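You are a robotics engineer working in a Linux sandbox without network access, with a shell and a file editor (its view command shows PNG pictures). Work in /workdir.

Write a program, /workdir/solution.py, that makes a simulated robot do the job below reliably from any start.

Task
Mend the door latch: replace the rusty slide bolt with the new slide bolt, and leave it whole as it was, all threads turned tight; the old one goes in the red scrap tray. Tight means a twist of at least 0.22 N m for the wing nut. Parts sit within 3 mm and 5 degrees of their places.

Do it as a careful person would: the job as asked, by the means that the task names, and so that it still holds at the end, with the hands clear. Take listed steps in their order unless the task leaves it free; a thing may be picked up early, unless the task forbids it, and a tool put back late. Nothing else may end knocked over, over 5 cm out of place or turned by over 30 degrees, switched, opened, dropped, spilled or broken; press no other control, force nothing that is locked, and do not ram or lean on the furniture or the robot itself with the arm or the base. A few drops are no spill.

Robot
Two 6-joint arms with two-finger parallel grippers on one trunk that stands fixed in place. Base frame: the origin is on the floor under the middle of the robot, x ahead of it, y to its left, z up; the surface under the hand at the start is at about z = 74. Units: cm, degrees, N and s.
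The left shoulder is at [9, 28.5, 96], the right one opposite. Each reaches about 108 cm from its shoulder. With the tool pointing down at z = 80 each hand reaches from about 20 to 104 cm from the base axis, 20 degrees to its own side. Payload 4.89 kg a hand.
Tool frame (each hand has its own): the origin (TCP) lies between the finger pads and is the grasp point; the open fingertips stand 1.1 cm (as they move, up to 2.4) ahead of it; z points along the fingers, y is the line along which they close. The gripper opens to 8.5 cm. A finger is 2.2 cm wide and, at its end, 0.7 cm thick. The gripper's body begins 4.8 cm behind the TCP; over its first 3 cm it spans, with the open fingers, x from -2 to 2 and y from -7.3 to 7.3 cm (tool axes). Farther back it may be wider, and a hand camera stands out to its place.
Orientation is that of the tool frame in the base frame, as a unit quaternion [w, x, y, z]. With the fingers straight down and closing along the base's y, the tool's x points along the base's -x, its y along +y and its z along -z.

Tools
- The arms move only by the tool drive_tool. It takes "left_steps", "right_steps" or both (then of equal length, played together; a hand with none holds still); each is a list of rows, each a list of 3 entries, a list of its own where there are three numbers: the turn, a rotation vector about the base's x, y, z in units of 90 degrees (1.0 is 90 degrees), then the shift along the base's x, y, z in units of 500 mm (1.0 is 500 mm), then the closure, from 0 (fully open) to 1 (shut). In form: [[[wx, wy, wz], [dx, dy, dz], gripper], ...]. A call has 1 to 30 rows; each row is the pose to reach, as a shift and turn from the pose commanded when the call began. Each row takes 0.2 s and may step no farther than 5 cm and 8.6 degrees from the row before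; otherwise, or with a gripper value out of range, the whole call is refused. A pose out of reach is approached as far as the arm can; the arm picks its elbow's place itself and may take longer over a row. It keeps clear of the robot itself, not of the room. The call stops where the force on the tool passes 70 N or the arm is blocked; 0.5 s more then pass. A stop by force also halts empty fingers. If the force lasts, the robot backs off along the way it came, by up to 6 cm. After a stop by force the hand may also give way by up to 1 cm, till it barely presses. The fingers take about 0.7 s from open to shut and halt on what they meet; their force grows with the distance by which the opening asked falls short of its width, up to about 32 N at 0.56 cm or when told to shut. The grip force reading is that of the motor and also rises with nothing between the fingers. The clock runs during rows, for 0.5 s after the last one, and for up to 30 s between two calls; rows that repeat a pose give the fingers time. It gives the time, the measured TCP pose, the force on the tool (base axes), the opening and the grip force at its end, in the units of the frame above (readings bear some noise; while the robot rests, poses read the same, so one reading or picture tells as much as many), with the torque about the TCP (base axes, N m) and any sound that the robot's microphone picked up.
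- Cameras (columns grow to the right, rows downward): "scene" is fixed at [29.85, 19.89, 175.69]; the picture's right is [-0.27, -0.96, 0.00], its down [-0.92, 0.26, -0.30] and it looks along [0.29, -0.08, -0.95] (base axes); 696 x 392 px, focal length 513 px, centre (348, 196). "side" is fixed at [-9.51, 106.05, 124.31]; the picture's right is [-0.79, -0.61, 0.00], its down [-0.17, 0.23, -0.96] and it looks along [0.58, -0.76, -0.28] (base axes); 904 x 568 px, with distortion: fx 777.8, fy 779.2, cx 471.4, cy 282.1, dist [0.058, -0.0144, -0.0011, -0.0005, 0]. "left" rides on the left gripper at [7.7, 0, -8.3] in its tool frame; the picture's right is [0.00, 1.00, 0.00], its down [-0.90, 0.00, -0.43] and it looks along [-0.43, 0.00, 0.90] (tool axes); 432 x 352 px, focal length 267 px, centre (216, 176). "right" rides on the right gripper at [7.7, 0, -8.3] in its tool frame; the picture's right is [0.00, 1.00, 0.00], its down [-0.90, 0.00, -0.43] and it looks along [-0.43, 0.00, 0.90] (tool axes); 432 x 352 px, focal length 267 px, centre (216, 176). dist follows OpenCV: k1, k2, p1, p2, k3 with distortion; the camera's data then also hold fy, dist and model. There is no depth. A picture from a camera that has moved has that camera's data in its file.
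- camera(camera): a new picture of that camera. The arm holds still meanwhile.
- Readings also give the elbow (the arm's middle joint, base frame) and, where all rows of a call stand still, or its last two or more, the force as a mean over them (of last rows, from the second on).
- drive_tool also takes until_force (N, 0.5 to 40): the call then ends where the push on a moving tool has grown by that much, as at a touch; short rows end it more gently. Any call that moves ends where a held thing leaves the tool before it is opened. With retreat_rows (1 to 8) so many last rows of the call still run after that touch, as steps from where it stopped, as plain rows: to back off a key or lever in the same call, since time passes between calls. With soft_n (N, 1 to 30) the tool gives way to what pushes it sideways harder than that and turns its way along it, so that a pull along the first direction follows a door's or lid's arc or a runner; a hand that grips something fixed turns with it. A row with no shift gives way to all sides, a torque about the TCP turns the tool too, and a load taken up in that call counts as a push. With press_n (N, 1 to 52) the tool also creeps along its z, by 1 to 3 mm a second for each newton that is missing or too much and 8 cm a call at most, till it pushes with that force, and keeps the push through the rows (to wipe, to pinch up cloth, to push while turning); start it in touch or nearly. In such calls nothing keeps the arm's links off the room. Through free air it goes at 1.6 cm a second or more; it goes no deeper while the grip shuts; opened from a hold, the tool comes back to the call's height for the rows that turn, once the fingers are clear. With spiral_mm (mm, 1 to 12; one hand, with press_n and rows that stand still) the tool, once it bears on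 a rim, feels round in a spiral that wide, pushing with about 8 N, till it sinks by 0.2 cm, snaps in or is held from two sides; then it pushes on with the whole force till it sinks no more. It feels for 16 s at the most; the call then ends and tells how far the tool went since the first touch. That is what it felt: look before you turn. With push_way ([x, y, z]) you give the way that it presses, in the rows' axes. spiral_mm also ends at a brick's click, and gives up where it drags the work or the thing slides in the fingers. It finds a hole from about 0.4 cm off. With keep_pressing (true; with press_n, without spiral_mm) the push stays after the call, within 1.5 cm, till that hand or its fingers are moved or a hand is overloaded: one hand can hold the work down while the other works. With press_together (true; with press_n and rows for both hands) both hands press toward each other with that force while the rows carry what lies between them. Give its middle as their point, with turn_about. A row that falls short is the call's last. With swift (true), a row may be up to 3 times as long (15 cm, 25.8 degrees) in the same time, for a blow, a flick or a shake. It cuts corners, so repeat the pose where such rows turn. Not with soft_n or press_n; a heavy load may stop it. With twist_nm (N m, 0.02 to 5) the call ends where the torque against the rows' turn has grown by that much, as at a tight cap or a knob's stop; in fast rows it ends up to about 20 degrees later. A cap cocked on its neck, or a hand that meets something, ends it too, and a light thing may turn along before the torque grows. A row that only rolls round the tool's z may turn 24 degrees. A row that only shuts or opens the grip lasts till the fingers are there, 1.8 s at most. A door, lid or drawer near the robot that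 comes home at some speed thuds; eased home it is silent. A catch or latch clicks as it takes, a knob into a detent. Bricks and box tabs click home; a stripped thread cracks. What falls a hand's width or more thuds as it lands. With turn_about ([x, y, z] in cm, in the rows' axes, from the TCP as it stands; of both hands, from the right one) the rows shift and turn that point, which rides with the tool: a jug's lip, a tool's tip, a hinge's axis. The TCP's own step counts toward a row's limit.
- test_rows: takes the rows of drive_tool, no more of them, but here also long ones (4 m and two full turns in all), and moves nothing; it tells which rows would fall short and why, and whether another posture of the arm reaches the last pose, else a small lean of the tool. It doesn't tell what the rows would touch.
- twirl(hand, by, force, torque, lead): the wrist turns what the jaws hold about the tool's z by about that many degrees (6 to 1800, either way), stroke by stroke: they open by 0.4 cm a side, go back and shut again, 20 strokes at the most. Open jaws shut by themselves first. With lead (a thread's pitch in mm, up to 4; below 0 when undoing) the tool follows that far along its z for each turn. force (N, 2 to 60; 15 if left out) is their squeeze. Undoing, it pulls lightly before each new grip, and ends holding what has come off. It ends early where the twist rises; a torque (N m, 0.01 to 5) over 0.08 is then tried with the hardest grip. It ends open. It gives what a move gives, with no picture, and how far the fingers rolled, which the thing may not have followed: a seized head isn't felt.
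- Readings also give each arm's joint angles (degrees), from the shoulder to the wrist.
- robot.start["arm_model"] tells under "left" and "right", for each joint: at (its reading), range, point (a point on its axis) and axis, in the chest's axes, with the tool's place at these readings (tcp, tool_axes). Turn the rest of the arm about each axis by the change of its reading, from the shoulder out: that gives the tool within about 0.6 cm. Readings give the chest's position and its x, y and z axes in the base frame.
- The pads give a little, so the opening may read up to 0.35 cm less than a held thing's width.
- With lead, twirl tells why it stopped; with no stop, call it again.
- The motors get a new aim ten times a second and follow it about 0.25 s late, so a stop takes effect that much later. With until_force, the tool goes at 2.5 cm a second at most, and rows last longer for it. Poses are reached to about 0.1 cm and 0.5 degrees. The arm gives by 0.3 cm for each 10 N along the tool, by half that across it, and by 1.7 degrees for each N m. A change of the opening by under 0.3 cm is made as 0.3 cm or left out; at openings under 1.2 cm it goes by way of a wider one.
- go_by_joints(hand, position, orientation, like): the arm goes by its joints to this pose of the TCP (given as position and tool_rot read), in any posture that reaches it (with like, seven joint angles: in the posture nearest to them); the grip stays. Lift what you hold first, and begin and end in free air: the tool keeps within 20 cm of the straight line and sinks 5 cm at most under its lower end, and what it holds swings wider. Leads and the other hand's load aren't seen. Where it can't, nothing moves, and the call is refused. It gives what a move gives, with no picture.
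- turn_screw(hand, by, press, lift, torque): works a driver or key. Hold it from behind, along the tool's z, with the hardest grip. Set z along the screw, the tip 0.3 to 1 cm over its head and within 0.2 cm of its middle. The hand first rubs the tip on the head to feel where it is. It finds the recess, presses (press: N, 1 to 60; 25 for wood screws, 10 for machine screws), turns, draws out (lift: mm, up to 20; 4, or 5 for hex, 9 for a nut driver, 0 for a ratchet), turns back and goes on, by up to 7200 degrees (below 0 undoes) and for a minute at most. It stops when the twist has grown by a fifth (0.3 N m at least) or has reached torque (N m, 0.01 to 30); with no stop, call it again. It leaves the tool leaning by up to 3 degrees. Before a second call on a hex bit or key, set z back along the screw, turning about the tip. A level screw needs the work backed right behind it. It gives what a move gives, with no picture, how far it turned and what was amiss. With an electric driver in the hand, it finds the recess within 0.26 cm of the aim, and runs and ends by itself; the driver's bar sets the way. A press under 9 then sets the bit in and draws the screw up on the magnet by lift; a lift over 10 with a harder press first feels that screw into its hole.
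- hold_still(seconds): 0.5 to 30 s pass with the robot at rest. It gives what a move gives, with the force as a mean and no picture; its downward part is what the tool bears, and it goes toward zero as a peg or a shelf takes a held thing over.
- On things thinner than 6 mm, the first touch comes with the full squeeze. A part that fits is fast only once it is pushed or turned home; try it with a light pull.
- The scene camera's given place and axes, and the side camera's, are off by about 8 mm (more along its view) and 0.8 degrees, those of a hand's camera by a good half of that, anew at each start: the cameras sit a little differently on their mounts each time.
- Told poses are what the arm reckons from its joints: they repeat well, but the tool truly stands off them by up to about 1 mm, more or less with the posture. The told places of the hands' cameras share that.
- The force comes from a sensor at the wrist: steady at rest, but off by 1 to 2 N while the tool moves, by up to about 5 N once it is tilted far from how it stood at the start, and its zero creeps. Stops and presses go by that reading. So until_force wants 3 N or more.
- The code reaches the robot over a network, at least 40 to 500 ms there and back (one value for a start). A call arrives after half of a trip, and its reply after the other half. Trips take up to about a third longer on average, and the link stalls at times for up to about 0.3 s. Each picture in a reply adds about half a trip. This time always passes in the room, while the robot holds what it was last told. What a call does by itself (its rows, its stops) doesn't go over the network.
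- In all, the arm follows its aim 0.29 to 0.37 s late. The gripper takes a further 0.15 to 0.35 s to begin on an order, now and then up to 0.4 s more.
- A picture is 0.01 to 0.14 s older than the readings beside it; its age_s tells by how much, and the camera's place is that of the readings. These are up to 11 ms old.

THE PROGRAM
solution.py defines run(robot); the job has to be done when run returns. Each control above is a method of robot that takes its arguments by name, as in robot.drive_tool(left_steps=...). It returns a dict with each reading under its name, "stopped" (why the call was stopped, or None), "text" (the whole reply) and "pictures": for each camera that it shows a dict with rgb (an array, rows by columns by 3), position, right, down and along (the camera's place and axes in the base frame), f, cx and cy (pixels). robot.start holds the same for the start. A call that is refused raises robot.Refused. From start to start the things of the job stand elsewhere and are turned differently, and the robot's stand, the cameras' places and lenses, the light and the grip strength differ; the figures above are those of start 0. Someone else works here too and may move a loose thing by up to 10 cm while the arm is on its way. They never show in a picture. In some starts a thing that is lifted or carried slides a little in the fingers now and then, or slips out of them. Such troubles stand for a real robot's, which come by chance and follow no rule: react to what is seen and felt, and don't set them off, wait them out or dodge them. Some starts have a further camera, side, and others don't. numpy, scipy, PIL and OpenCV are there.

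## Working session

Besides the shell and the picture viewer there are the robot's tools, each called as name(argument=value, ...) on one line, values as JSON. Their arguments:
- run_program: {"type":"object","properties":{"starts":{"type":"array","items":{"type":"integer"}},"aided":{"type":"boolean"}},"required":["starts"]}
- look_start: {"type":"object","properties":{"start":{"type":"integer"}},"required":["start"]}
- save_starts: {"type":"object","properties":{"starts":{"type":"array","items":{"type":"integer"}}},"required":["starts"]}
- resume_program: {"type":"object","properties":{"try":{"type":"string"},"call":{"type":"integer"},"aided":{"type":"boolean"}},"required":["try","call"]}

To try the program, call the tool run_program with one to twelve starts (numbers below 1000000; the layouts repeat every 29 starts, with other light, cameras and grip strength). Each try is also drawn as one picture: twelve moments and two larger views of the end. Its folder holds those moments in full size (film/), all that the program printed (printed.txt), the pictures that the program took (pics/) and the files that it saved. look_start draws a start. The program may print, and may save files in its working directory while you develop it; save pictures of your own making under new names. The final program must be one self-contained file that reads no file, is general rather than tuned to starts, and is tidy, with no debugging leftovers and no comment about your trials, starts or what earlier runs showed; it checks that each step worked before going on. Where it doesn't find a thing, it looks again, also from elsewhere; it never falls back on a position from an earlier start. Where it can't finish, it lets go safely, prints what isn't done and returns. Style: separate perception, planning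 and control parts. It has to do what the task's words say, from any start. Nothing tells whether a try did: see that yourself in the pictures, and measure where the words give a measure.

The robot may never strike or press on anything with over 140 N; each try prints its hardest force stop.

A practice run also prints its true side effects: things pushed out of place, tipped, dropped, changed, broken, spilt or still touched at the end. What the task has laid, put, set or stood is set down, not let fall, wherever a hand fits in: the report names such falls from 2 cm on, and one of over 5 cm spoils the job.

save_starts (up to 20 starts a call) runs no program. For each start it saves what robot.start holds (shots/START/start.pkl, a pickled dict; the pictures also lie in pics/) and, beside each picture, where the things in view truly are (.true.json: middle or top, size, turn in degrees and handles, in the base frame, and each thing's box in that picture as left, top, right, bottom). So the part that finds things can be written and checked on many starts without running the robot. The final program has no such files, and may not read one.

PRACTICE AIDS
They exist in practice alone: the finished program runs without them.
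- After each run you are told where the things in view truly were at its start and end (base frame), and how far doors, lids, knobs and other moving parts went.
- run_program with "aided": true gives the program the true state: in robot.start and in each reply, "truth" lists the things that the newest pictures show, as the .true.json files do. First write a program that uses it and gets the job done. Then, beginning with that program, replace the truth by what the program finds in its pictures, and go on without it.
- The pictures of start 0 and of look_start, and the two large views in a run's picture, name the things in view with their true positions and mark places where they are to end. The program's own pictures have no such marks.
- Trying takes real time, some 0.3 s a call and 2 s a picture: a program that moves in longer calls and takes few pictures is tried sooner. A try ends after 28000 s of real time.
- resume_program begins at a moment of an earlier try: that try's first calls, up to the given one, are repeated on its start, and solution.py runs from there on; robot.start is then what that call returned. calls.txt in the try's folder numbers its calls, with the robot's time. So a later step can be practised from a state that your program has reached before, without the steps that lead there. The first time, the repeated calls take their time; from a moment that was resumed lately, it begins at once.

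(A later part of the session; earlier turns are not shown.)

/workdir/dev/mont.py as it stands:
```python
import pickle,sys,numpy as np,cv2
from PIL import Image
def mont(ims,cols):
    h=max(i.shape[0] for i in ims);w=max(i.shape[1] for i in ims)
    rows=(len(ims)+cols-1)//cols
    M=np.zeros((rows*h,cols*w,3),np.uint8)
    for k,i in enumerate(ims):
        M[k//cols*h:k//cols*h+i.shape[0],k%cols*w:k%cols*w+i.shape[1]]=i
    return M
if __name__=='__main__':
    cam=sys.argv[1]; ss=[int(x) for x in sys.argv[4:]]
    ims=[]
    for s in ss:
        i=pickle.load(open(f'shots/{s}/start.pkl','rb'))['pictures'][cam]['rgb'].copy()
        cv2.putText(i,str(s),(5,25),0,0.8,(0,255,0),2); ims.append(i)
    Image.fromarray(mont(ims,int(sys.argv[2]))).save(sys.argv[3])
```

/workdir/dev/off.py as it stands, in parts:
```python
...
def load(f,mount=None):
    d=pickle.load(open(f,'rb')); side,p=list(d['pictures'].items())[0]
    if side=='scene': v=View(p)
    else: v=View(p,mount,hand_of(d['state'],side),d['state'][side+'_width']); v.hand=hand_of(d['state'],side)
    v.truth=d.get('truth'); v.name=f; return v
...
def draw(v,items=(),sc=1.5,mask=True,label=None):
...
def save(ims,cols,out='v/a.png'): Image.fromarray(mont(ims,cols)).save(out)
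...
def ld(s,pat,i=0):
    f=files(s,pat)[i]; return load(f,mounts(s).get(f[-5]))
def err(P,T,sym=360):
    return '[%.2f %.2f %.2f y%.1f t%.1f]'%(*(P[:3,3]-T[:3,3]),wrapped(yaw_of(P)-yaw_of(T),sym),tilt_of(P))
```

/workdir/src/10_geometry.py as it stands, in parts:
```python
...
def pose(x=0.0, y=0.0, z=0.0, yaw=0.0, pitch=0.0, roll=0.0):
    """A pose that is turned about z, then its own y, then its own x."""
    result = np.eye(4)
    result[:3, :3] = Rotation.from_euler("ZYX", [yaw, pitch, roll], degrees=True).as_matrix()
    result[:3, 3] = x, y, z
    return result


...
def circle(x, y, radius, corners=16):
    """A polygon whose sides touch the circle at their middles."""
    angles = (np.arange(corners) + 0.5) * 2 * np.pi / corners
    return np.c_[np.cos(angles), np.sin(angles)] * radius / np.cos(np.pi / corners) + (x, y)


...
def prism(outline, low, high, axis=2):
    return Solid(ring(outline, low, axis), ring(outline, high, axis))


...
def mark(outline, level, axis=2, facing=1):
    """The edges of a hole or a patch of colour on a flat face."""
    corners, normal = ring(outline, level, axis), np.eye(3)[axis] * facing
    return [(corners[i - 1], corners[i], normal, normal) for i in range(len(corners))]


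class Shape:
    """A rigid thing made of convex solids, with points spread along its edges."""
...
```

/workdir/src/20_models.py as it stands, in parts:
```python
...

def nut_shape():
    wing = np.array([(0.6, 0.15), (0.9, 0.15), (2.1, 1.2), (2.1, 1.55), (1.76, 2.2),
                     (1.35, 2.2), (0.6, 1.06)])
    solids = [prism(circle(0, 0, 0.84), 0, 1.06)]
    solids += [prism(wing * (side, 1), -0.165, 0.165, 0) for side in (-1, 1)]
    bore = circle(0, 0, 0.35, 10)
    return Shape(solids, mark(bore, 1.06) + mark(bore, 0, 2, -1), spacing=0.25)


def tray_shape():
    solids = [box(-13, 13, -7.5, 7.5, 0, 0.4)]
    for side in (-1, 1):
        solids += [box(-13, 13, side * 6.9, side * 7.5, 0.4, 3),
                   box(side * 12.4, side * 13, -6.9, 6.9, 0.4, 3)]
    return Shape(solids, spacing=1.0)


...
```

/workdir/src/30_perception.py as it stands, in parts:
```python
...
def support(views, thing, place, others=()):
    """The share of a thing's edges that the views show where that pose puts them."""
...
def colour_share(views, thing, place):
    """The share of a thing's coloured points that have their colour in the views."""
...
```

View /workdir/v/a.png

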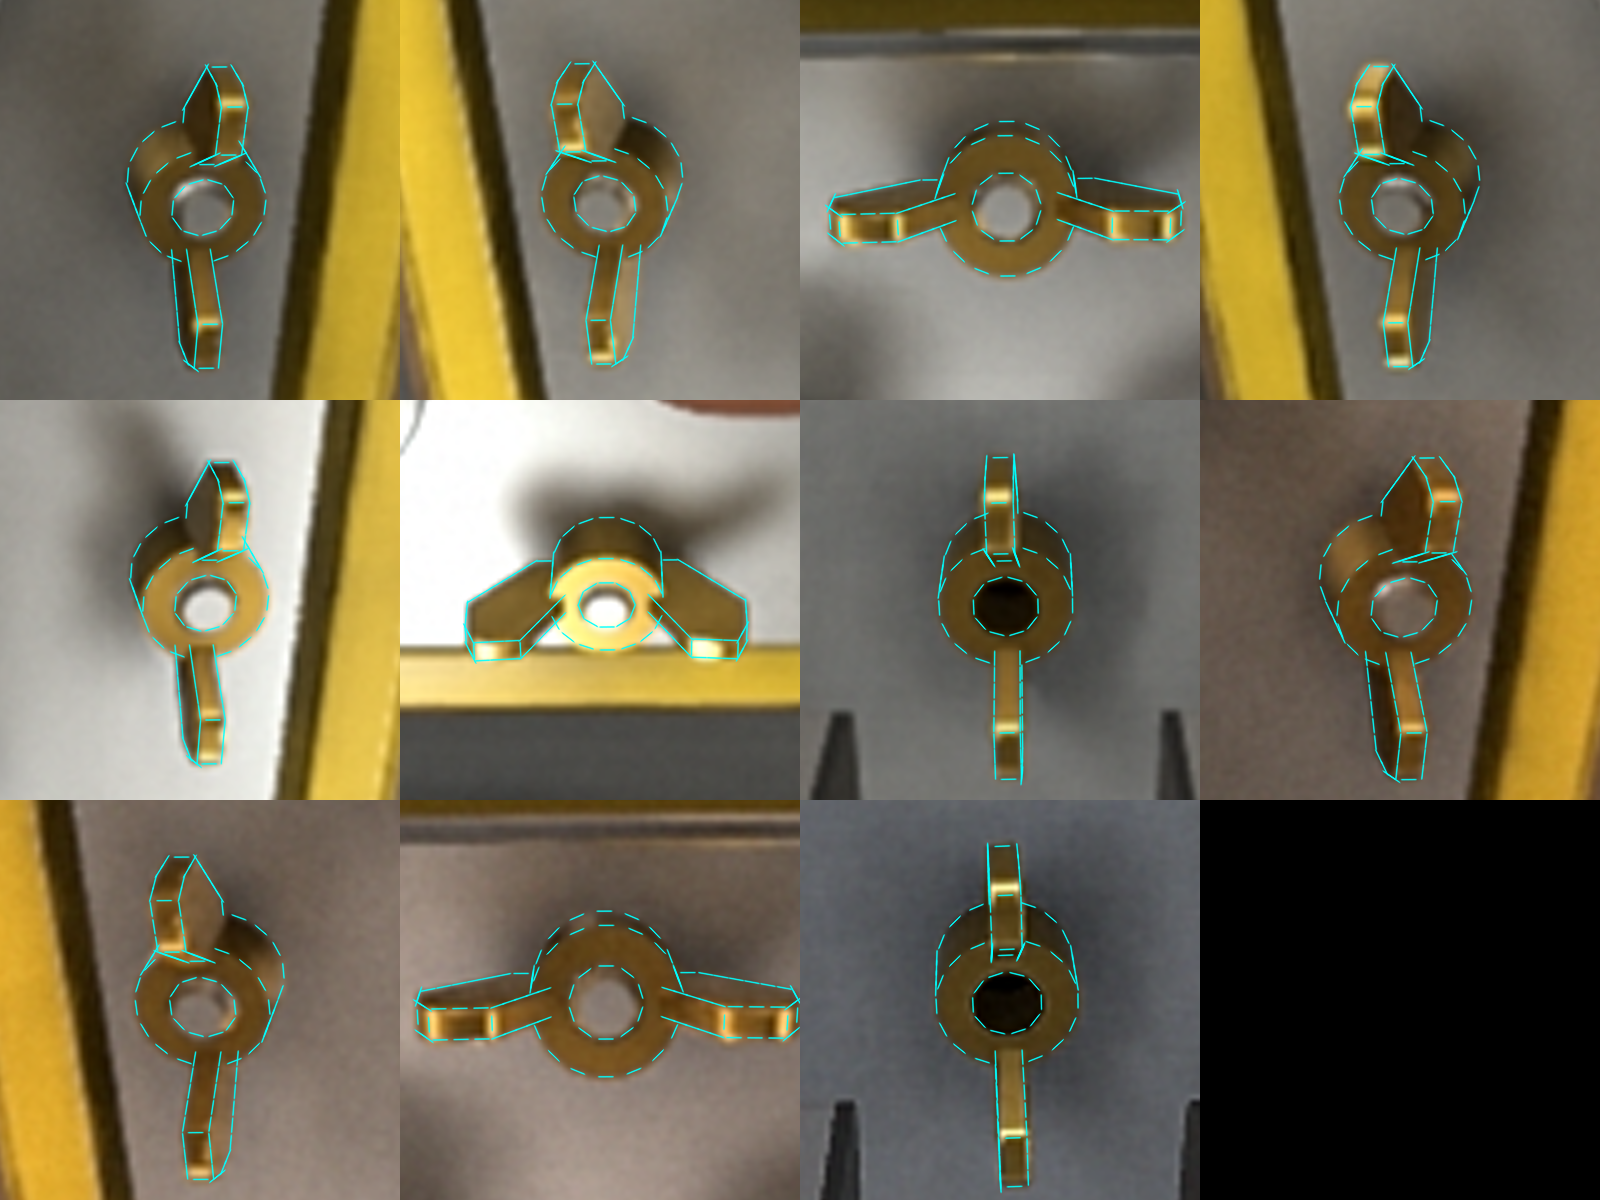

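```bash
cd /workdir; python - <<'E'
s=open('src/20_models.py').read()
a=s.index('def nut_shape'); b=s.index('def tray_shape')
s=s[:a]+'''def nut_shape():
    wing = np.array([(0.6, 0.17), (1.1, 0.17), (2.04, 1.2), (2.02, 1.75), (1.86, 2.12),
                     (1.21, 2.08), (0.63, 1.07)])
    solids = [prism(circle(0, 0, 0.835), 0, 1.07)]
    solids += [prism(wing * (side, 1), -0.16, 0.16, 0) for side in (-1, 1)]
    bore = circle(0, 0, 0.4, 10)
    return Shape(solids, mark(bore, 1.07) + mark(bore, 0, 2, -1), spacing=0.25)


'''+s[b:]
open('src/20_models.py','w').write(s)
E
for s in 5 10 44 14; do echo == $s; grep -E "^(nuttouch|start|do0|do1[0-9]|tight|still)" runs/010_start$s/printed.txt | cut -c1-175 | sed 's/p \[[^]]* \([0-9.]*\) *\]/z \1/'; done | head -90; python - <<'E'
import pickle
print([(round(d['left_position'][0]),round(d['left_position'][1]),round(d['left_position'][2]),round(d['right_position'][0]),round(d['right_position'][1]),round(d['right_position'][2])) for d in [pickle.load(open(f'/workdir/shots/{s}/start.pkl','rb')) for s in range(29)]])
E
```

```text
== 5
nuttouch t 432.3 z 81.99 e [0. 0. 0.] rot [89.68  0.24  0.08] F [-0.9, 0.4, 0.4] M [-0.06, -0.13, 0.02] w 1.68 gf 27.0 stopped in row 7 (right hand): the force o
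start t 436.4 z 82.21 e [0.01 0.   0.02] rot [-89.51   0.08  -0.24] F [-0.1, -0.2, 0.1] M [0.03, -0.02, -0.01] w 1.68 gf 26.6  
do0 t 442.5 z 81.89 e [ 0.02 -0.01 -0.04] rot [-89.6    0.    -0.32] F [-0.9, 0.2, 0.1] M [-0.05, -0.15, 0.02] w 0.0 gf 21.6  
tight t 450.3 z 81.93 e [0.03 0.01 0.03] rot [29.32 -0.05 -0.25] F [-0.2, -0.4, -0.1] M [0.06, -0.03, -0.02] w 0.0 gf 15.2  
tight t 452.3 z 81.93 e [0.03 0.01 0.03] rot [25.18 -0.06 -0.25] F [-0.2, 0.8, 0.2] M [-0.12, -0.04, 0.01] w 0.0 gf 15.4  
tight t 454.3 z 81.93 e [0.03 0.01 0.03] rot [21.43 -0.07 -0.25] F [0.2, 0.0, -0.1] M [0.0, 0.02, 0.0] w 0.0 gf 15.0  
tight t 456.3 z 81.93 e [0.04 0.01 0.03] rot [17.14 -0.08 -0.24] F [-0.6, 0.2, -0.2] M [-0.04, -0.09, 0.01] w 0.0 gf 15.8  
tight t 458.2 z 81.94 e [0.04 0.   0.04] rot [13.21 -0.09 -0.24] F [-0.6, 0.3, -0.1] M [-0.04, -0.1, -0.01] w 0.0 gf 15.5  
tight t 460.2 z 81.94 e [0.04 0.   0.04] rot [ 9.29 -0.1  -0.24] F [-0.1, 0.2, 0.3] M [-0.03, -0.02, 0.01] w 0.0 gf 15.4  
tight t 462.2 z 81.94 e [0.04 0.   0.04] rot [ 5.27 -0.1  -0.23] F [-0.6, 0.0, 0.4] M [0.0, -0.11, 0.01] w 0.0 gf 14.8  
tight t 464.2 z 81.94 e [0.04 0.   0.04] rot [ 1.15 -0.11 -0.23] F [-0.3, 0.0, -0.3] M [-0.01, -0.06, 0.02] w 0.0 gf 15.5  
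tight t 466.2 z 81.94 e [0.04 0.   0.04] rot [-2.63 -0.12 -0.23] F [-0.5, -0.2, -0.2] M [0.03, -0.08, 0.01] w 0.0 gf 15.6  
tight t 468.2 z 81.96 e [0.04 0.01 0.06] rot [-6.77 -0.13 -0.22] F [-0.4, 0.1, -0.3] M [-0.03, -0.08, 0.02] w 0.0 gf 15.8  
tight t 470.2 z 81.96 e [0.04 0.01 0.06] rot [-10.55  -0.14  -0.22] F [-0.8, -0.1, 0.1] M [-0.01, -0.11, 0.0] w 0.0 gf 15.3  
tight t 472.3 z 81.89 e [ 0.06  0.   -0.01] rot [-14.82  -0.14  -0.21] F [-0.4, 0.2, 0.4] M [-0.04, -0.06, 0.02] w 0.0 gf 15.5  
tight t 474.3 z 81.91 e [0.06 0.01 0.01] rot [-18.89  -0.15  -0.21] F [-0.8, 0.1, -0.1] M [-0.02, -0.12, -0.01] w 0.0 gf 16.0  
tight t 476.3 z 81.92 e [0.06 0.01 0.02] rot [-22.6   -0.16  -0.2 ] F [-0.7, 0.4, -0.1] M [-0.04, -0.11, 0.01] w 0.0 gf 16.0  
still t 477.6 z 81.93 e [0.06 0.01 0.03] rot [-22.6   -0.16  -0.2 ] F [-0.8, 0.5, -0.2] M [-0.05, -0.12, 0.01] w 0.0 gf 15.5  
still t 478.9 z 81.92 e [0.06 0.01 0.02] rot [-22.6   -0.16  -0.2 ] F [-0.6, 0.4, 0.1] M [-0.05, -0.1, 0.0] w 0.0 gf 15.3  
nuttouch t 499.9 z  e [0. 0. 0.] rot [90.16 -0.08 -0.24] F [-0.5, 0.5, 1.3] M [-0.06, -0.09, 0.01] w 1.68 gf 26.5 stopped in row 6 (right hand): the force o
start t 504.0 z 82.37 e [ 0.02 -0.02 -0.03] rot [-90.32  -0.41  -0.08] F [-0.7, 0.1, 0.1] M [-0.01, -0.1, -0.01] w 1.68 gf 26.7  
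do0 t 510.6 z  e [ 0.02 -0.01  0.06] rot [-90.    -0.32  -0.16] F [0.2, 1.0, 2.1] M [-0.12, -0.13, 0.01] w 1.57 gf 27.0  
do10 t 576.3 z 81.78 e [ 0.01 -0.01  0.27] rot [-89.84  -0.16  -0.  ] F [-0.9, 0.5, 5.7] M [-0.11, 0.0, 0.03] w 1.57 gf 27.3  
do11 t 582.9 z 81.78 e [ 0.03 -0.02  0.33] rot [-89.84  -0.08  -0.08] F [-0.9, 1.0, 6.6] M [0.05, -0.16, 0.01] w 1.57 gf 26.7  
do12 t 589.7 z 81.78 e [ 0.01 -0.03  0.39] rot [-89.68  -0.16  -0.  ] F [-1.6, 0.9, 9.1] M [0.0, -0.11, 0.06] w 1.6 gf 26.9  
do13 t 594.3 z 81.46 e [ 0.01 -0.03  0.  ] rot [90.16 -0.08 -0.08] F [-1.3, 0.3, 2.9] M [-0.06, -0.07, 0.0] w 0.0 gf 14.6 stopped in row 12 (right hand): the 
tight t 596.3 z 81.46 e [ 0.01 -0.04  0.  ] rot [86.19 -0.17 -0.16] F [-0.5, 0.5, 0.5] M [-0.06, -0.07, -0.01] w 0.0 gf 15.0  
tight t 598.3 z 81.47 e [ 0.01 -0.04  0.01] rot [81.89 -0.17 -0.15] F [-1.0, 0.3, 0.0] M [-0.08, -0.14, 0.0] w 0.0 gf 15.0  
tight t 600.3 z 81.47 e [ 0.01 -0.04  0.01] rot [77.98 -0.18 -0.14] F [-0.9, 0.4, 0.1] M [-0.08, -0.13, 0.01] w 0.0 gf 14.6  
tight t 602.3 z 81.47 e [ 0.02 -0.04  0.01] rot [74.06 -0.27 -0.21] F [-0.4, 0.0, 0.7] M [0.0, -0.07, 0.0] w 0.0 gf 15.0  
tight t 604.3 z 81.47 e [ 0.02 -0.04  0.01] rot [69.89 -0.19 -0.13] F [-0.8, 0.4, 0.4] M [-0.08, -0.12, 0.01] w 0.0 gf 15.3  
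tight t 606.3 z 81.47 e [ 0.02 -0.04  0.01] rot [66.01 -0.13 -0.22] F [-0.8, 0.6, 0.6] M [-0.08, -0.1, 0.0] w 0.0 gf 15.2  
tight t 608.3 z 81.47 e [ 0.02 -0.04  0.01] rot [62.26 -0.14 -0.22] F [-0.8, 1.2, 0.6] M [-0.17, -0.1, 0.01] w 0.0 gf 14.8  
tight t 610.3 z 81.48 e [ 0.02 -0.04  0.02] rot [58.15 -0.14 -0.21] F [0.1, 0.8, 0.4] M [-0.12, 0.0, 0.01] w 0.0 gf 14.8  
tight t 612.3 z 81.48 e [ 0.02 -0.04  0.02] rot [54.   -0.15 -0.21] F [-0.2, 1.1, -0.2] M [-0.15, -0.01, 0.01] w 0.0 gf 14.7  
tight t 614.3 z 81.48 e [ 0.03 -0.05  0.02] rot [50.16 -0.16 -0.2 ] F [-0.4, 1.0, 0.7] M [-0.13, -0.04, 0.02] w 0.0 gf 15.0  
tight t 616.3 z 81.49 e [ 0.03 -0.04  0.03] rot [46.05 -0.17 -0.2 ] F [-0.8, 1.0, 0.4] M [-0.14, -0.11, 0.02] w 0.0 gf 14.7  
tight t 618.3 z 81.49 e [ 0.03 -0.05  0.03] rot [41.94 -0.17 -0.19] F [-0.6, 0.5, -0.1] M [-0.07, -0.08, 0.0] w 0.0 gf 15.1  
tight t 620.3 z  e [ 0.03 -0.05  0.04] rot [38.17 -0.18 -0.18] F [-0.6, 1.5, 0.4] M [-0.22, -0.08, 0.0] w 0.0 gf 14.8  
tight t 622.3 z 81.46 e [ 0.04 -0.05  0.  ] rot [33.97 -0.19 -0.18] F [-0.8, 0.5, 0.2] M [-0.1, -0.11, 0.0] w 0.0 gf 14.4  
still t 623.6 z 81.46 e [ 0.04 -0.05  0.  ] rot [33.97 -0.19 -0.18] F [-0.5, 0.5, 0.2] M [-0.07, -0.08, 0.0] w 0.0 gf 14.5  
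still t 624.9 z 81.46 e [ 0.04 -0.05  0.  ] rot [33.97 -0.19 -0.18] F [-0.9, 0.6, 0.2] M [-0.09, -0.13, 0.0] w 0.0 gf 15.3  
== 10
nuttouch t 461.5 z 81.15 e [0. 0. 0.] rot [90.49  0.08  0.24] F [0.2, 0.8, 0.7] M [-0.1, 0.03, -0.01] w 1.67 gf 35.1 stopped in row 13 (right hand): the force on
start t 465.8 z  e [ 0.   -0.08 -0.25] rot [-90.81   0.08   0.24] F [4.0, -1.2, -5.9] M [0.0, -0.03, 0.0] w 1.67 gf 36.0  stops so far: 2, the hardest at 70
do0 t 472.6 z 81.05 e [ 0.01 -0.07 -0.04] rot [-90.4    0.16  -0.  ] F [1.7, -3.0, 0.1] M [-0.02, 0.08, 0.0] w 1.67 gf 36.5  stops so far: 2, the hardest at 70 N
tight t 521.4 z 80.66 e [ 0.02 -0.04  0.  ] rot [53.49  0.1   0.05] F [1.1, 0.1, -0.4] M [-0.04, 0.16, 0.03] w 1.57 gf 35.7  stops so far: 2, the hardest at 70 N
tight t 523.7 z 80.66 e [ 0.02 -0.04  0.  ] rot [49.54  0.1   0.05] F [0.7, 0.0, -0.1] M [-0.02, 0.13, 0.02] w 1.57 gf 35.8  stops so far: 2, the hardest at 70 N
tight t 525.8 z 80.66 e [ 0.02 -0.04  0.  ] rot [45.65  0.06  0.15] F [0.5, -0.2, -0.1] M [0.02, 0.08, 0.02] w 1.57 gf 36.1  stops so far: 2, the hardest at 70 N
tight t 528.0 z 80.66 e [ 0.02 -0.04  0.  ] rot [41.58  0.07  0.15] F [0.5, 0.0, 0.1] M [-0.01, 0.07, 0.04] w 1.57 gf 35.9  stops so far: 2, the hardest at 70 N
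tight t 530.2 z 80.65 e [ 0.02 -0.04 -0.01] rot [37.56  0.11  0.04] F [0.1, 0.1, 0.2] M [-0.04, 0.03, 0.02] w 1.57 gf 36.0  stops so far: 2, the hardest at 70 N
tight t 532.4 z 80.65 e [ 0.02 -0.04 -0.01] rot [33.72  0.08  0.14] F [0.7, 0.0, 0.4] M [-0.02, 0.13, 0.0] w 1.57 gf 36.2  stops so far: 2, the hardest at 70 N
tight t 534.5 z 80.65 e [ 0.02 -0.04 -0.01] rot [29.55  0.08  0.14] F [1.2, -0.1, 0.4] M [0.0, 0.19, 0.0] w 1.57 gf 36.0  stops so far: 2, the hardest at 70 N
tight t 536.8 z 80.65 e [ 0.02 -0.04 -0.01] rot [25.54  0.09  0.14] F [0.6, -0.4, 0.0] M [0.04, 0.09, 0.0] w 1.57 gf 35.9  stops so far: 2, the hardest at 70 N
tight t 538.9 z 80.65 e [ 0.02 -0.04 -0.01] rot [21.56  0.09  0.13] F [0.6, -0.4, 0.1] M [0.06, 0.1, 0.03] w 1.57 gf 36.0  stops so far: 2, the hardest at 70 N
tight t 541.1 z 80.64 e [ 0.02 -0.04 -0.02] rot [17.83  0.1   0.13] F [0.6, 0.4, 0.4] M [-0.08, 0.1, 0.01] w 1.57 gf 35.7  stops so far: 2, the hardest at 70 N
tight t 543.2 z 80.64 e [ 0.02 -0.04 -0.02] rot [13.67  0.1   0.13] F [0.7, 0.0, -0.1] M [-0.03, 0.12, 0.02] w 1.57 gf 36.1  stops so far: 2, the hardest at 70 N
tight t 545.3 z 80.64 e [ 0.02 -0.04 -0.02] rot [9.64 0.1  0.12] F [0.4, -0.3, -0.1] M [0.04, 0.09, 0.0] w 1.57 gf 35.7  stops so far: 2, the hardest at 70 N
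tight t 547.4 z 80.64 e [ 0.02 -0.04 -0.02] rot [5.62 0.11 0.12] F [0.7, 0.1, -0.1] M [-0.02, 0.12, 0.01] w 1.57 gf 36.3  stops so far: 2, the hardest at 70 N
tight t 549.5 z 80.64 e [ 0.02 -0.04 -0.02] rot [1.49 0.11 0.12] F [0.3, 0.3, 0.2] M [-0.07, 0.05, 0.02] w 1.57 gf 36.6  stops so far: 2, the hardest at 70 N
still t 551.0 z 80.64 e [ 0.02 -0.04 -0.02] rot [1.49 0.11 0.12] F [0.3, 0.5, 0.2] M [-0.08, 0.05, 0.01] w 1.57 gf 35.8  stops so far: 2, the hardest at 70 N
still t 552.5 z 80.64 e [ 0.02 -0.04 -0.02] rot [1.49 0.11 0.12] F [0.5, 0.6, 0.1] M [-0.09, 0.08, 0.01] w 1.57 gf 36.2  stops so far: 2, the hardest at 70 N
nuttouch t 576.5 z 81.19 e [0. 0. 0.] rot [92.27  0.16  0.17] F [1.0, -0.7, 0.5] M [-0.03, 0.11, 0.0] w 1.67 gf 36.1 stopped in row 12 (right hand): the force on
start t 581.0 z 81.13 e [-0.03  0.23 -0.26] rot [-90.16   0.49   0.16] F [3.7, 6.8, -7.0] M [0.01, 0.01, 0.02] w 1.67 gf 35.2  stops so far: 2, the hardest at 70
do0 t 587.7 z 81.05 e [-0.02  0.21 -0.08] rot [-90.16   0.41   0.08] F [-0.3, 4.7, 0.3] M [0.06, 0.14, -0.02] w 1.67 gf 35.6  stops so far: 2, the hardest at 70 
do10 t 654.7 z 80.46 e [-0.02  0.16 -0.04] rot [-90.16   0.08   0.08] F [-0.1, 2.4, 0.3] M [-0.01, 0.11, 0.07] w 1.67 gf 35.7  stops so far: 2, the hardest at 70
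do11 t 660.5 z 80.46 e [-0.06  0.09  0.  ] rot [33.35  0.08  0.14] F [0.0, 0.8, -0.1] M [0.05, 0.06, -0.33] w 1.65 gf 35.2 stopped in row 16 (right hand): the to
tight t 662.7 z 80.46 e [-0.08  0.09  0.  ] rot [32.27  0.11  0.03] F [0.2, 0.1, 0.7] M [-0.05, 0.17, -0.14] w 1.59 gf 35.9  stops so far: 2, the hardest at 70 N
tight t 664.9 z 80.46 e [-0.08  0.1   0.  ] rot [28.71  0.11  0.03] F [0.7, 0.3, 0.2] M [-0.05, 0.03, 0.0] w 1.57 gf 35.5  stops so far: 2, the hardest at 70 N
tight t 667.0 z 80.46 e [-0.08  0.1   0.  ] rot [24.71  0.11  0.02] F [0.7, -0.5, 0.1] M [0.05, 0.14, 0.18] w 1.59 gf 35.6  stops so far: 2, the hardest at 70 N
tight t 669.1 z 80.46 e [-0.05  0.11  0.  ] rot [21.32  0.09  0.13] F [2.0, -0.9, 1.1] M [-0.09, 0.29, 0.35] w 1.65 gf 35.4  stops so far: 2, the hardest at 70 N
tight t 671.3 z 80.46 e [-0.04  0.11  0.  ] rot [17.72 -0.02  0.11] F [2.3, 0.3, 0.4] M [-0.19, 0.09, 0.59] w 1.65 gf 35.3  stops so far: 2, the hardest at 70 N
still t 672.7 z 80.46 e [-0.04  0.12  0.  ] rot [17.49 -0.02  0.11] F [1.3, 0.0, 0.0] M [0.21, -0.09, 0.51] w 1.65 gf 36.2  stops so far: 2, the hardest at 70 N
still t 674.2 z 80.46 e [-0.04  0.12  0.  ] rot [17.36 -0.02  0.11] F [2.5, 0.7, 0.1] M [-0.11, 0.03, 0.47] w 1.65 gf 35.6  stops so far: 2, the hardest at 70 N
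== 44
nuttouch t 394.0 z  e [0. 0. 0.] rot [90.16 -0.24  0.24] F [0.3, -0.3, 0.6] M [0.04, 0.05, 0.01] w 1.73 gf 25.3 stopped in row 6 (right hand): the force 
start t 397.5 z 82.33 e [ 0.01 -0.02  0.03] rot [-90.08  -0.24   0.08] F [-1.0, -0.1, -0.8] M [-0.02, -0.13, -0.01] w 1.67 gf 25.9  
do0 t 403.9 z 82.25 e [0.12 0.08 0.21] rot [-90.49  -0.24   0.08] F [1.6, 0.8, 3.4] M [0.0, -0.06, -0.01] w 1.67 gf 25.9  
tight t 418.0 z 82.04 e [-0.02 -0.04  0.01] rot [34.44 -0.1   0.33] F [-0.8, -0.4, 0.2] M [0.01, -0.05, 0.0] w 0.0 gf 19.9  
tight t 419.8 z 82.05 e [-0.03 -0.04  0.02] rot [30.38 -0.09  0.33] F [-0.3, 0.6, 0.0] M [-0.1, -0.02, -0.01] w 0.0 gf 19.9  
tight t 421.6 z 82.06 e [-0.03 -0.04  0.03] rot [26.49 -0.08  0.33] F [-0.5, 0.4, -0.1] M [-0.07, -0.07, 0.0] w 0.0 gf 20.2  
tight t 423.4 z 82.06 e [-0.03 -0.04  0.03] rot [22.48 -0.07  0.34] F [-0.4, -0.1, -0.6] M [0.0, -0.06, 0.0] w 0.0 gf 19.7  
tight t 425.1 z 82.06 e [-0.03 -0.04  0.03] rot [18.53 -0.06  0.34] F [-0.5, 0.4, -0.6] M [-0.08, -0.05, -0.01] w 0.0 gf 19.8  
tight t 426.9 z 82.06 e [-0.03 -0.04  0.03] rot [14.36 -0.16  0.33] F [0.2, 0.3, -0.1] M [-0.04, 0.04, 0.0] w 0.0 gf 19.9  
tight t 428.7 z 82.06 e [-0.03 -0.04  0.03] rot [10.55 -0.15  0.33] F [0.4, 0.1, -0.4] M [-0.02, 0.07, 0.0] w 0.0 gf 19.6  
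tight t 430.5 z 82.03 e [-0.03 -0.03  0.  ] rot [ 6.54 -0.13  0.34] F [-0.5, 0.2, 0.0] M [-0.03, -0.06, -0.02] w 0.0 gf 20.0  
tight t 432.3 z 82.03 e [-0.03 -0.03  0.  ] rot [ 2.52 -0.12  0.34] F [-0.6, 0.3, -0.6] M [-0.05, -0.08, -0.01] w 0.0 gf 19.9  
tight t 434.1 z 82.03 e [-0.02 -0.04  0.  ] rot [-1.49 -0.11  0.35] F [-0.8, 0.5, -0.3] M [-0.08, -0.1, -0.01] w 0.0 gf 19.8  
tight t 435.9 z 82.03 e [-0.03 -0.04  0.  ] rot [-5.5  -0.1   0.35] F [-0.5, 0.0, 0.0] M [-0.01, -0.07, 0.01] w 0.0 gf 19.5  
[(61, 41, 106, 64, -14, 105), (60, 25, 108, 65, -30, 101), (58, 33, 109, 55, -12, 107), (62, 24, 109, 65, -26, 108), (58, 24, 106, 51, -24, 107), (55, 8, 101, 53, -31, 109), (64, 28, 106, 60, -29, 110), (50, 26, 110, 54, -15, 108), (60, 29, 101, 53, -17, 110), (58, 24, 101, 69, -41, 104), (68, 18, 101, 66, -32, 101), (64, 43, 104, 53, -19, 102), (51, 23, 109, 63, -27, 109), (53, 18, 107, 60, -29, 104), (53, 19, 110, 55, -28, 107), (66, 19, 102, 61, -38, 108), (59, 30, 105, 56, -20, 100), (52, 21, 110, 52, -21, 106), (60, 33, 107, 64, -14, 104), (58, 29, 109, 61, -28, 106), (57, 25, 100, 54, -16, 109), (59, 40, 108, 53, -20, 103), (66, 19, 105, 60, -26, 106), (53, 17, 110, 57, -24, 106), (56, 19, 109, 57, -22, 105), (63, 35, 110, 57, -27, 110), (60, 38, 104, 60, -17, 102), (54, 14, 104, 64, -36, 108), (53, 18, 108, 47, -31, 110)]
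```

```bash
cd /workdir; cat > /tmp/t7.py <<'E'
exec(open('dev/off.py').read())
ims=[]
for s in (0,5,19,44):
  for pat in ('oldcarry','oldlaid'):
    k=Kit(); v=ld(s,pat); t=[t for t in v.truth if t['name']=='red scrap tray' and 'centre' in t][0]
    T=pose(*t['centre'][:2],74); P=fit([v],k.tray,T,(),FLAT); print(s,pat,err(P,T),support([v],k.tray,P),colour_share([v],k.tray,P))
    if s in (0,44): ims.append(draw(v,[(k.tray,T)],sc=2,mask=False))
save(ims,2)
E
python /tmp/t7.py
```

```text
0 oldcarry [-0.01 0.24 0.00 y-0.1 t0.0] 0.48415171646062233 1.0
0 oldlaid [0.37 0.27 -0.00 y-0.1 t0.0] 0.5299063295924296 0.8571428571428571
5 oldcarry [-0.00 0.26 -0.00 y1.4 t0.0] 0.2685256937140063 1.0
5 oldlaid [0.34 0.34 -0.00 y0.1 t0.0] 0.4964344576571873 1.0
19 oldcarry [0.00 0.10 0.00 y1.7 t0.0] 0.2895058819296273 1.0
19 oldlaid [0.23 0.03 -0.00 y1.4 t0.0] 0.40792542360964484 0.8571428571428571
44 oldcarry [0.02 0.24 0.00 y-0.3 t0.0] 0.4617625064196724 1.0
44 oldlaid [0.46 0.25 0.00 y-0.1 t0.0] 0.5758675646767148 1.0
```

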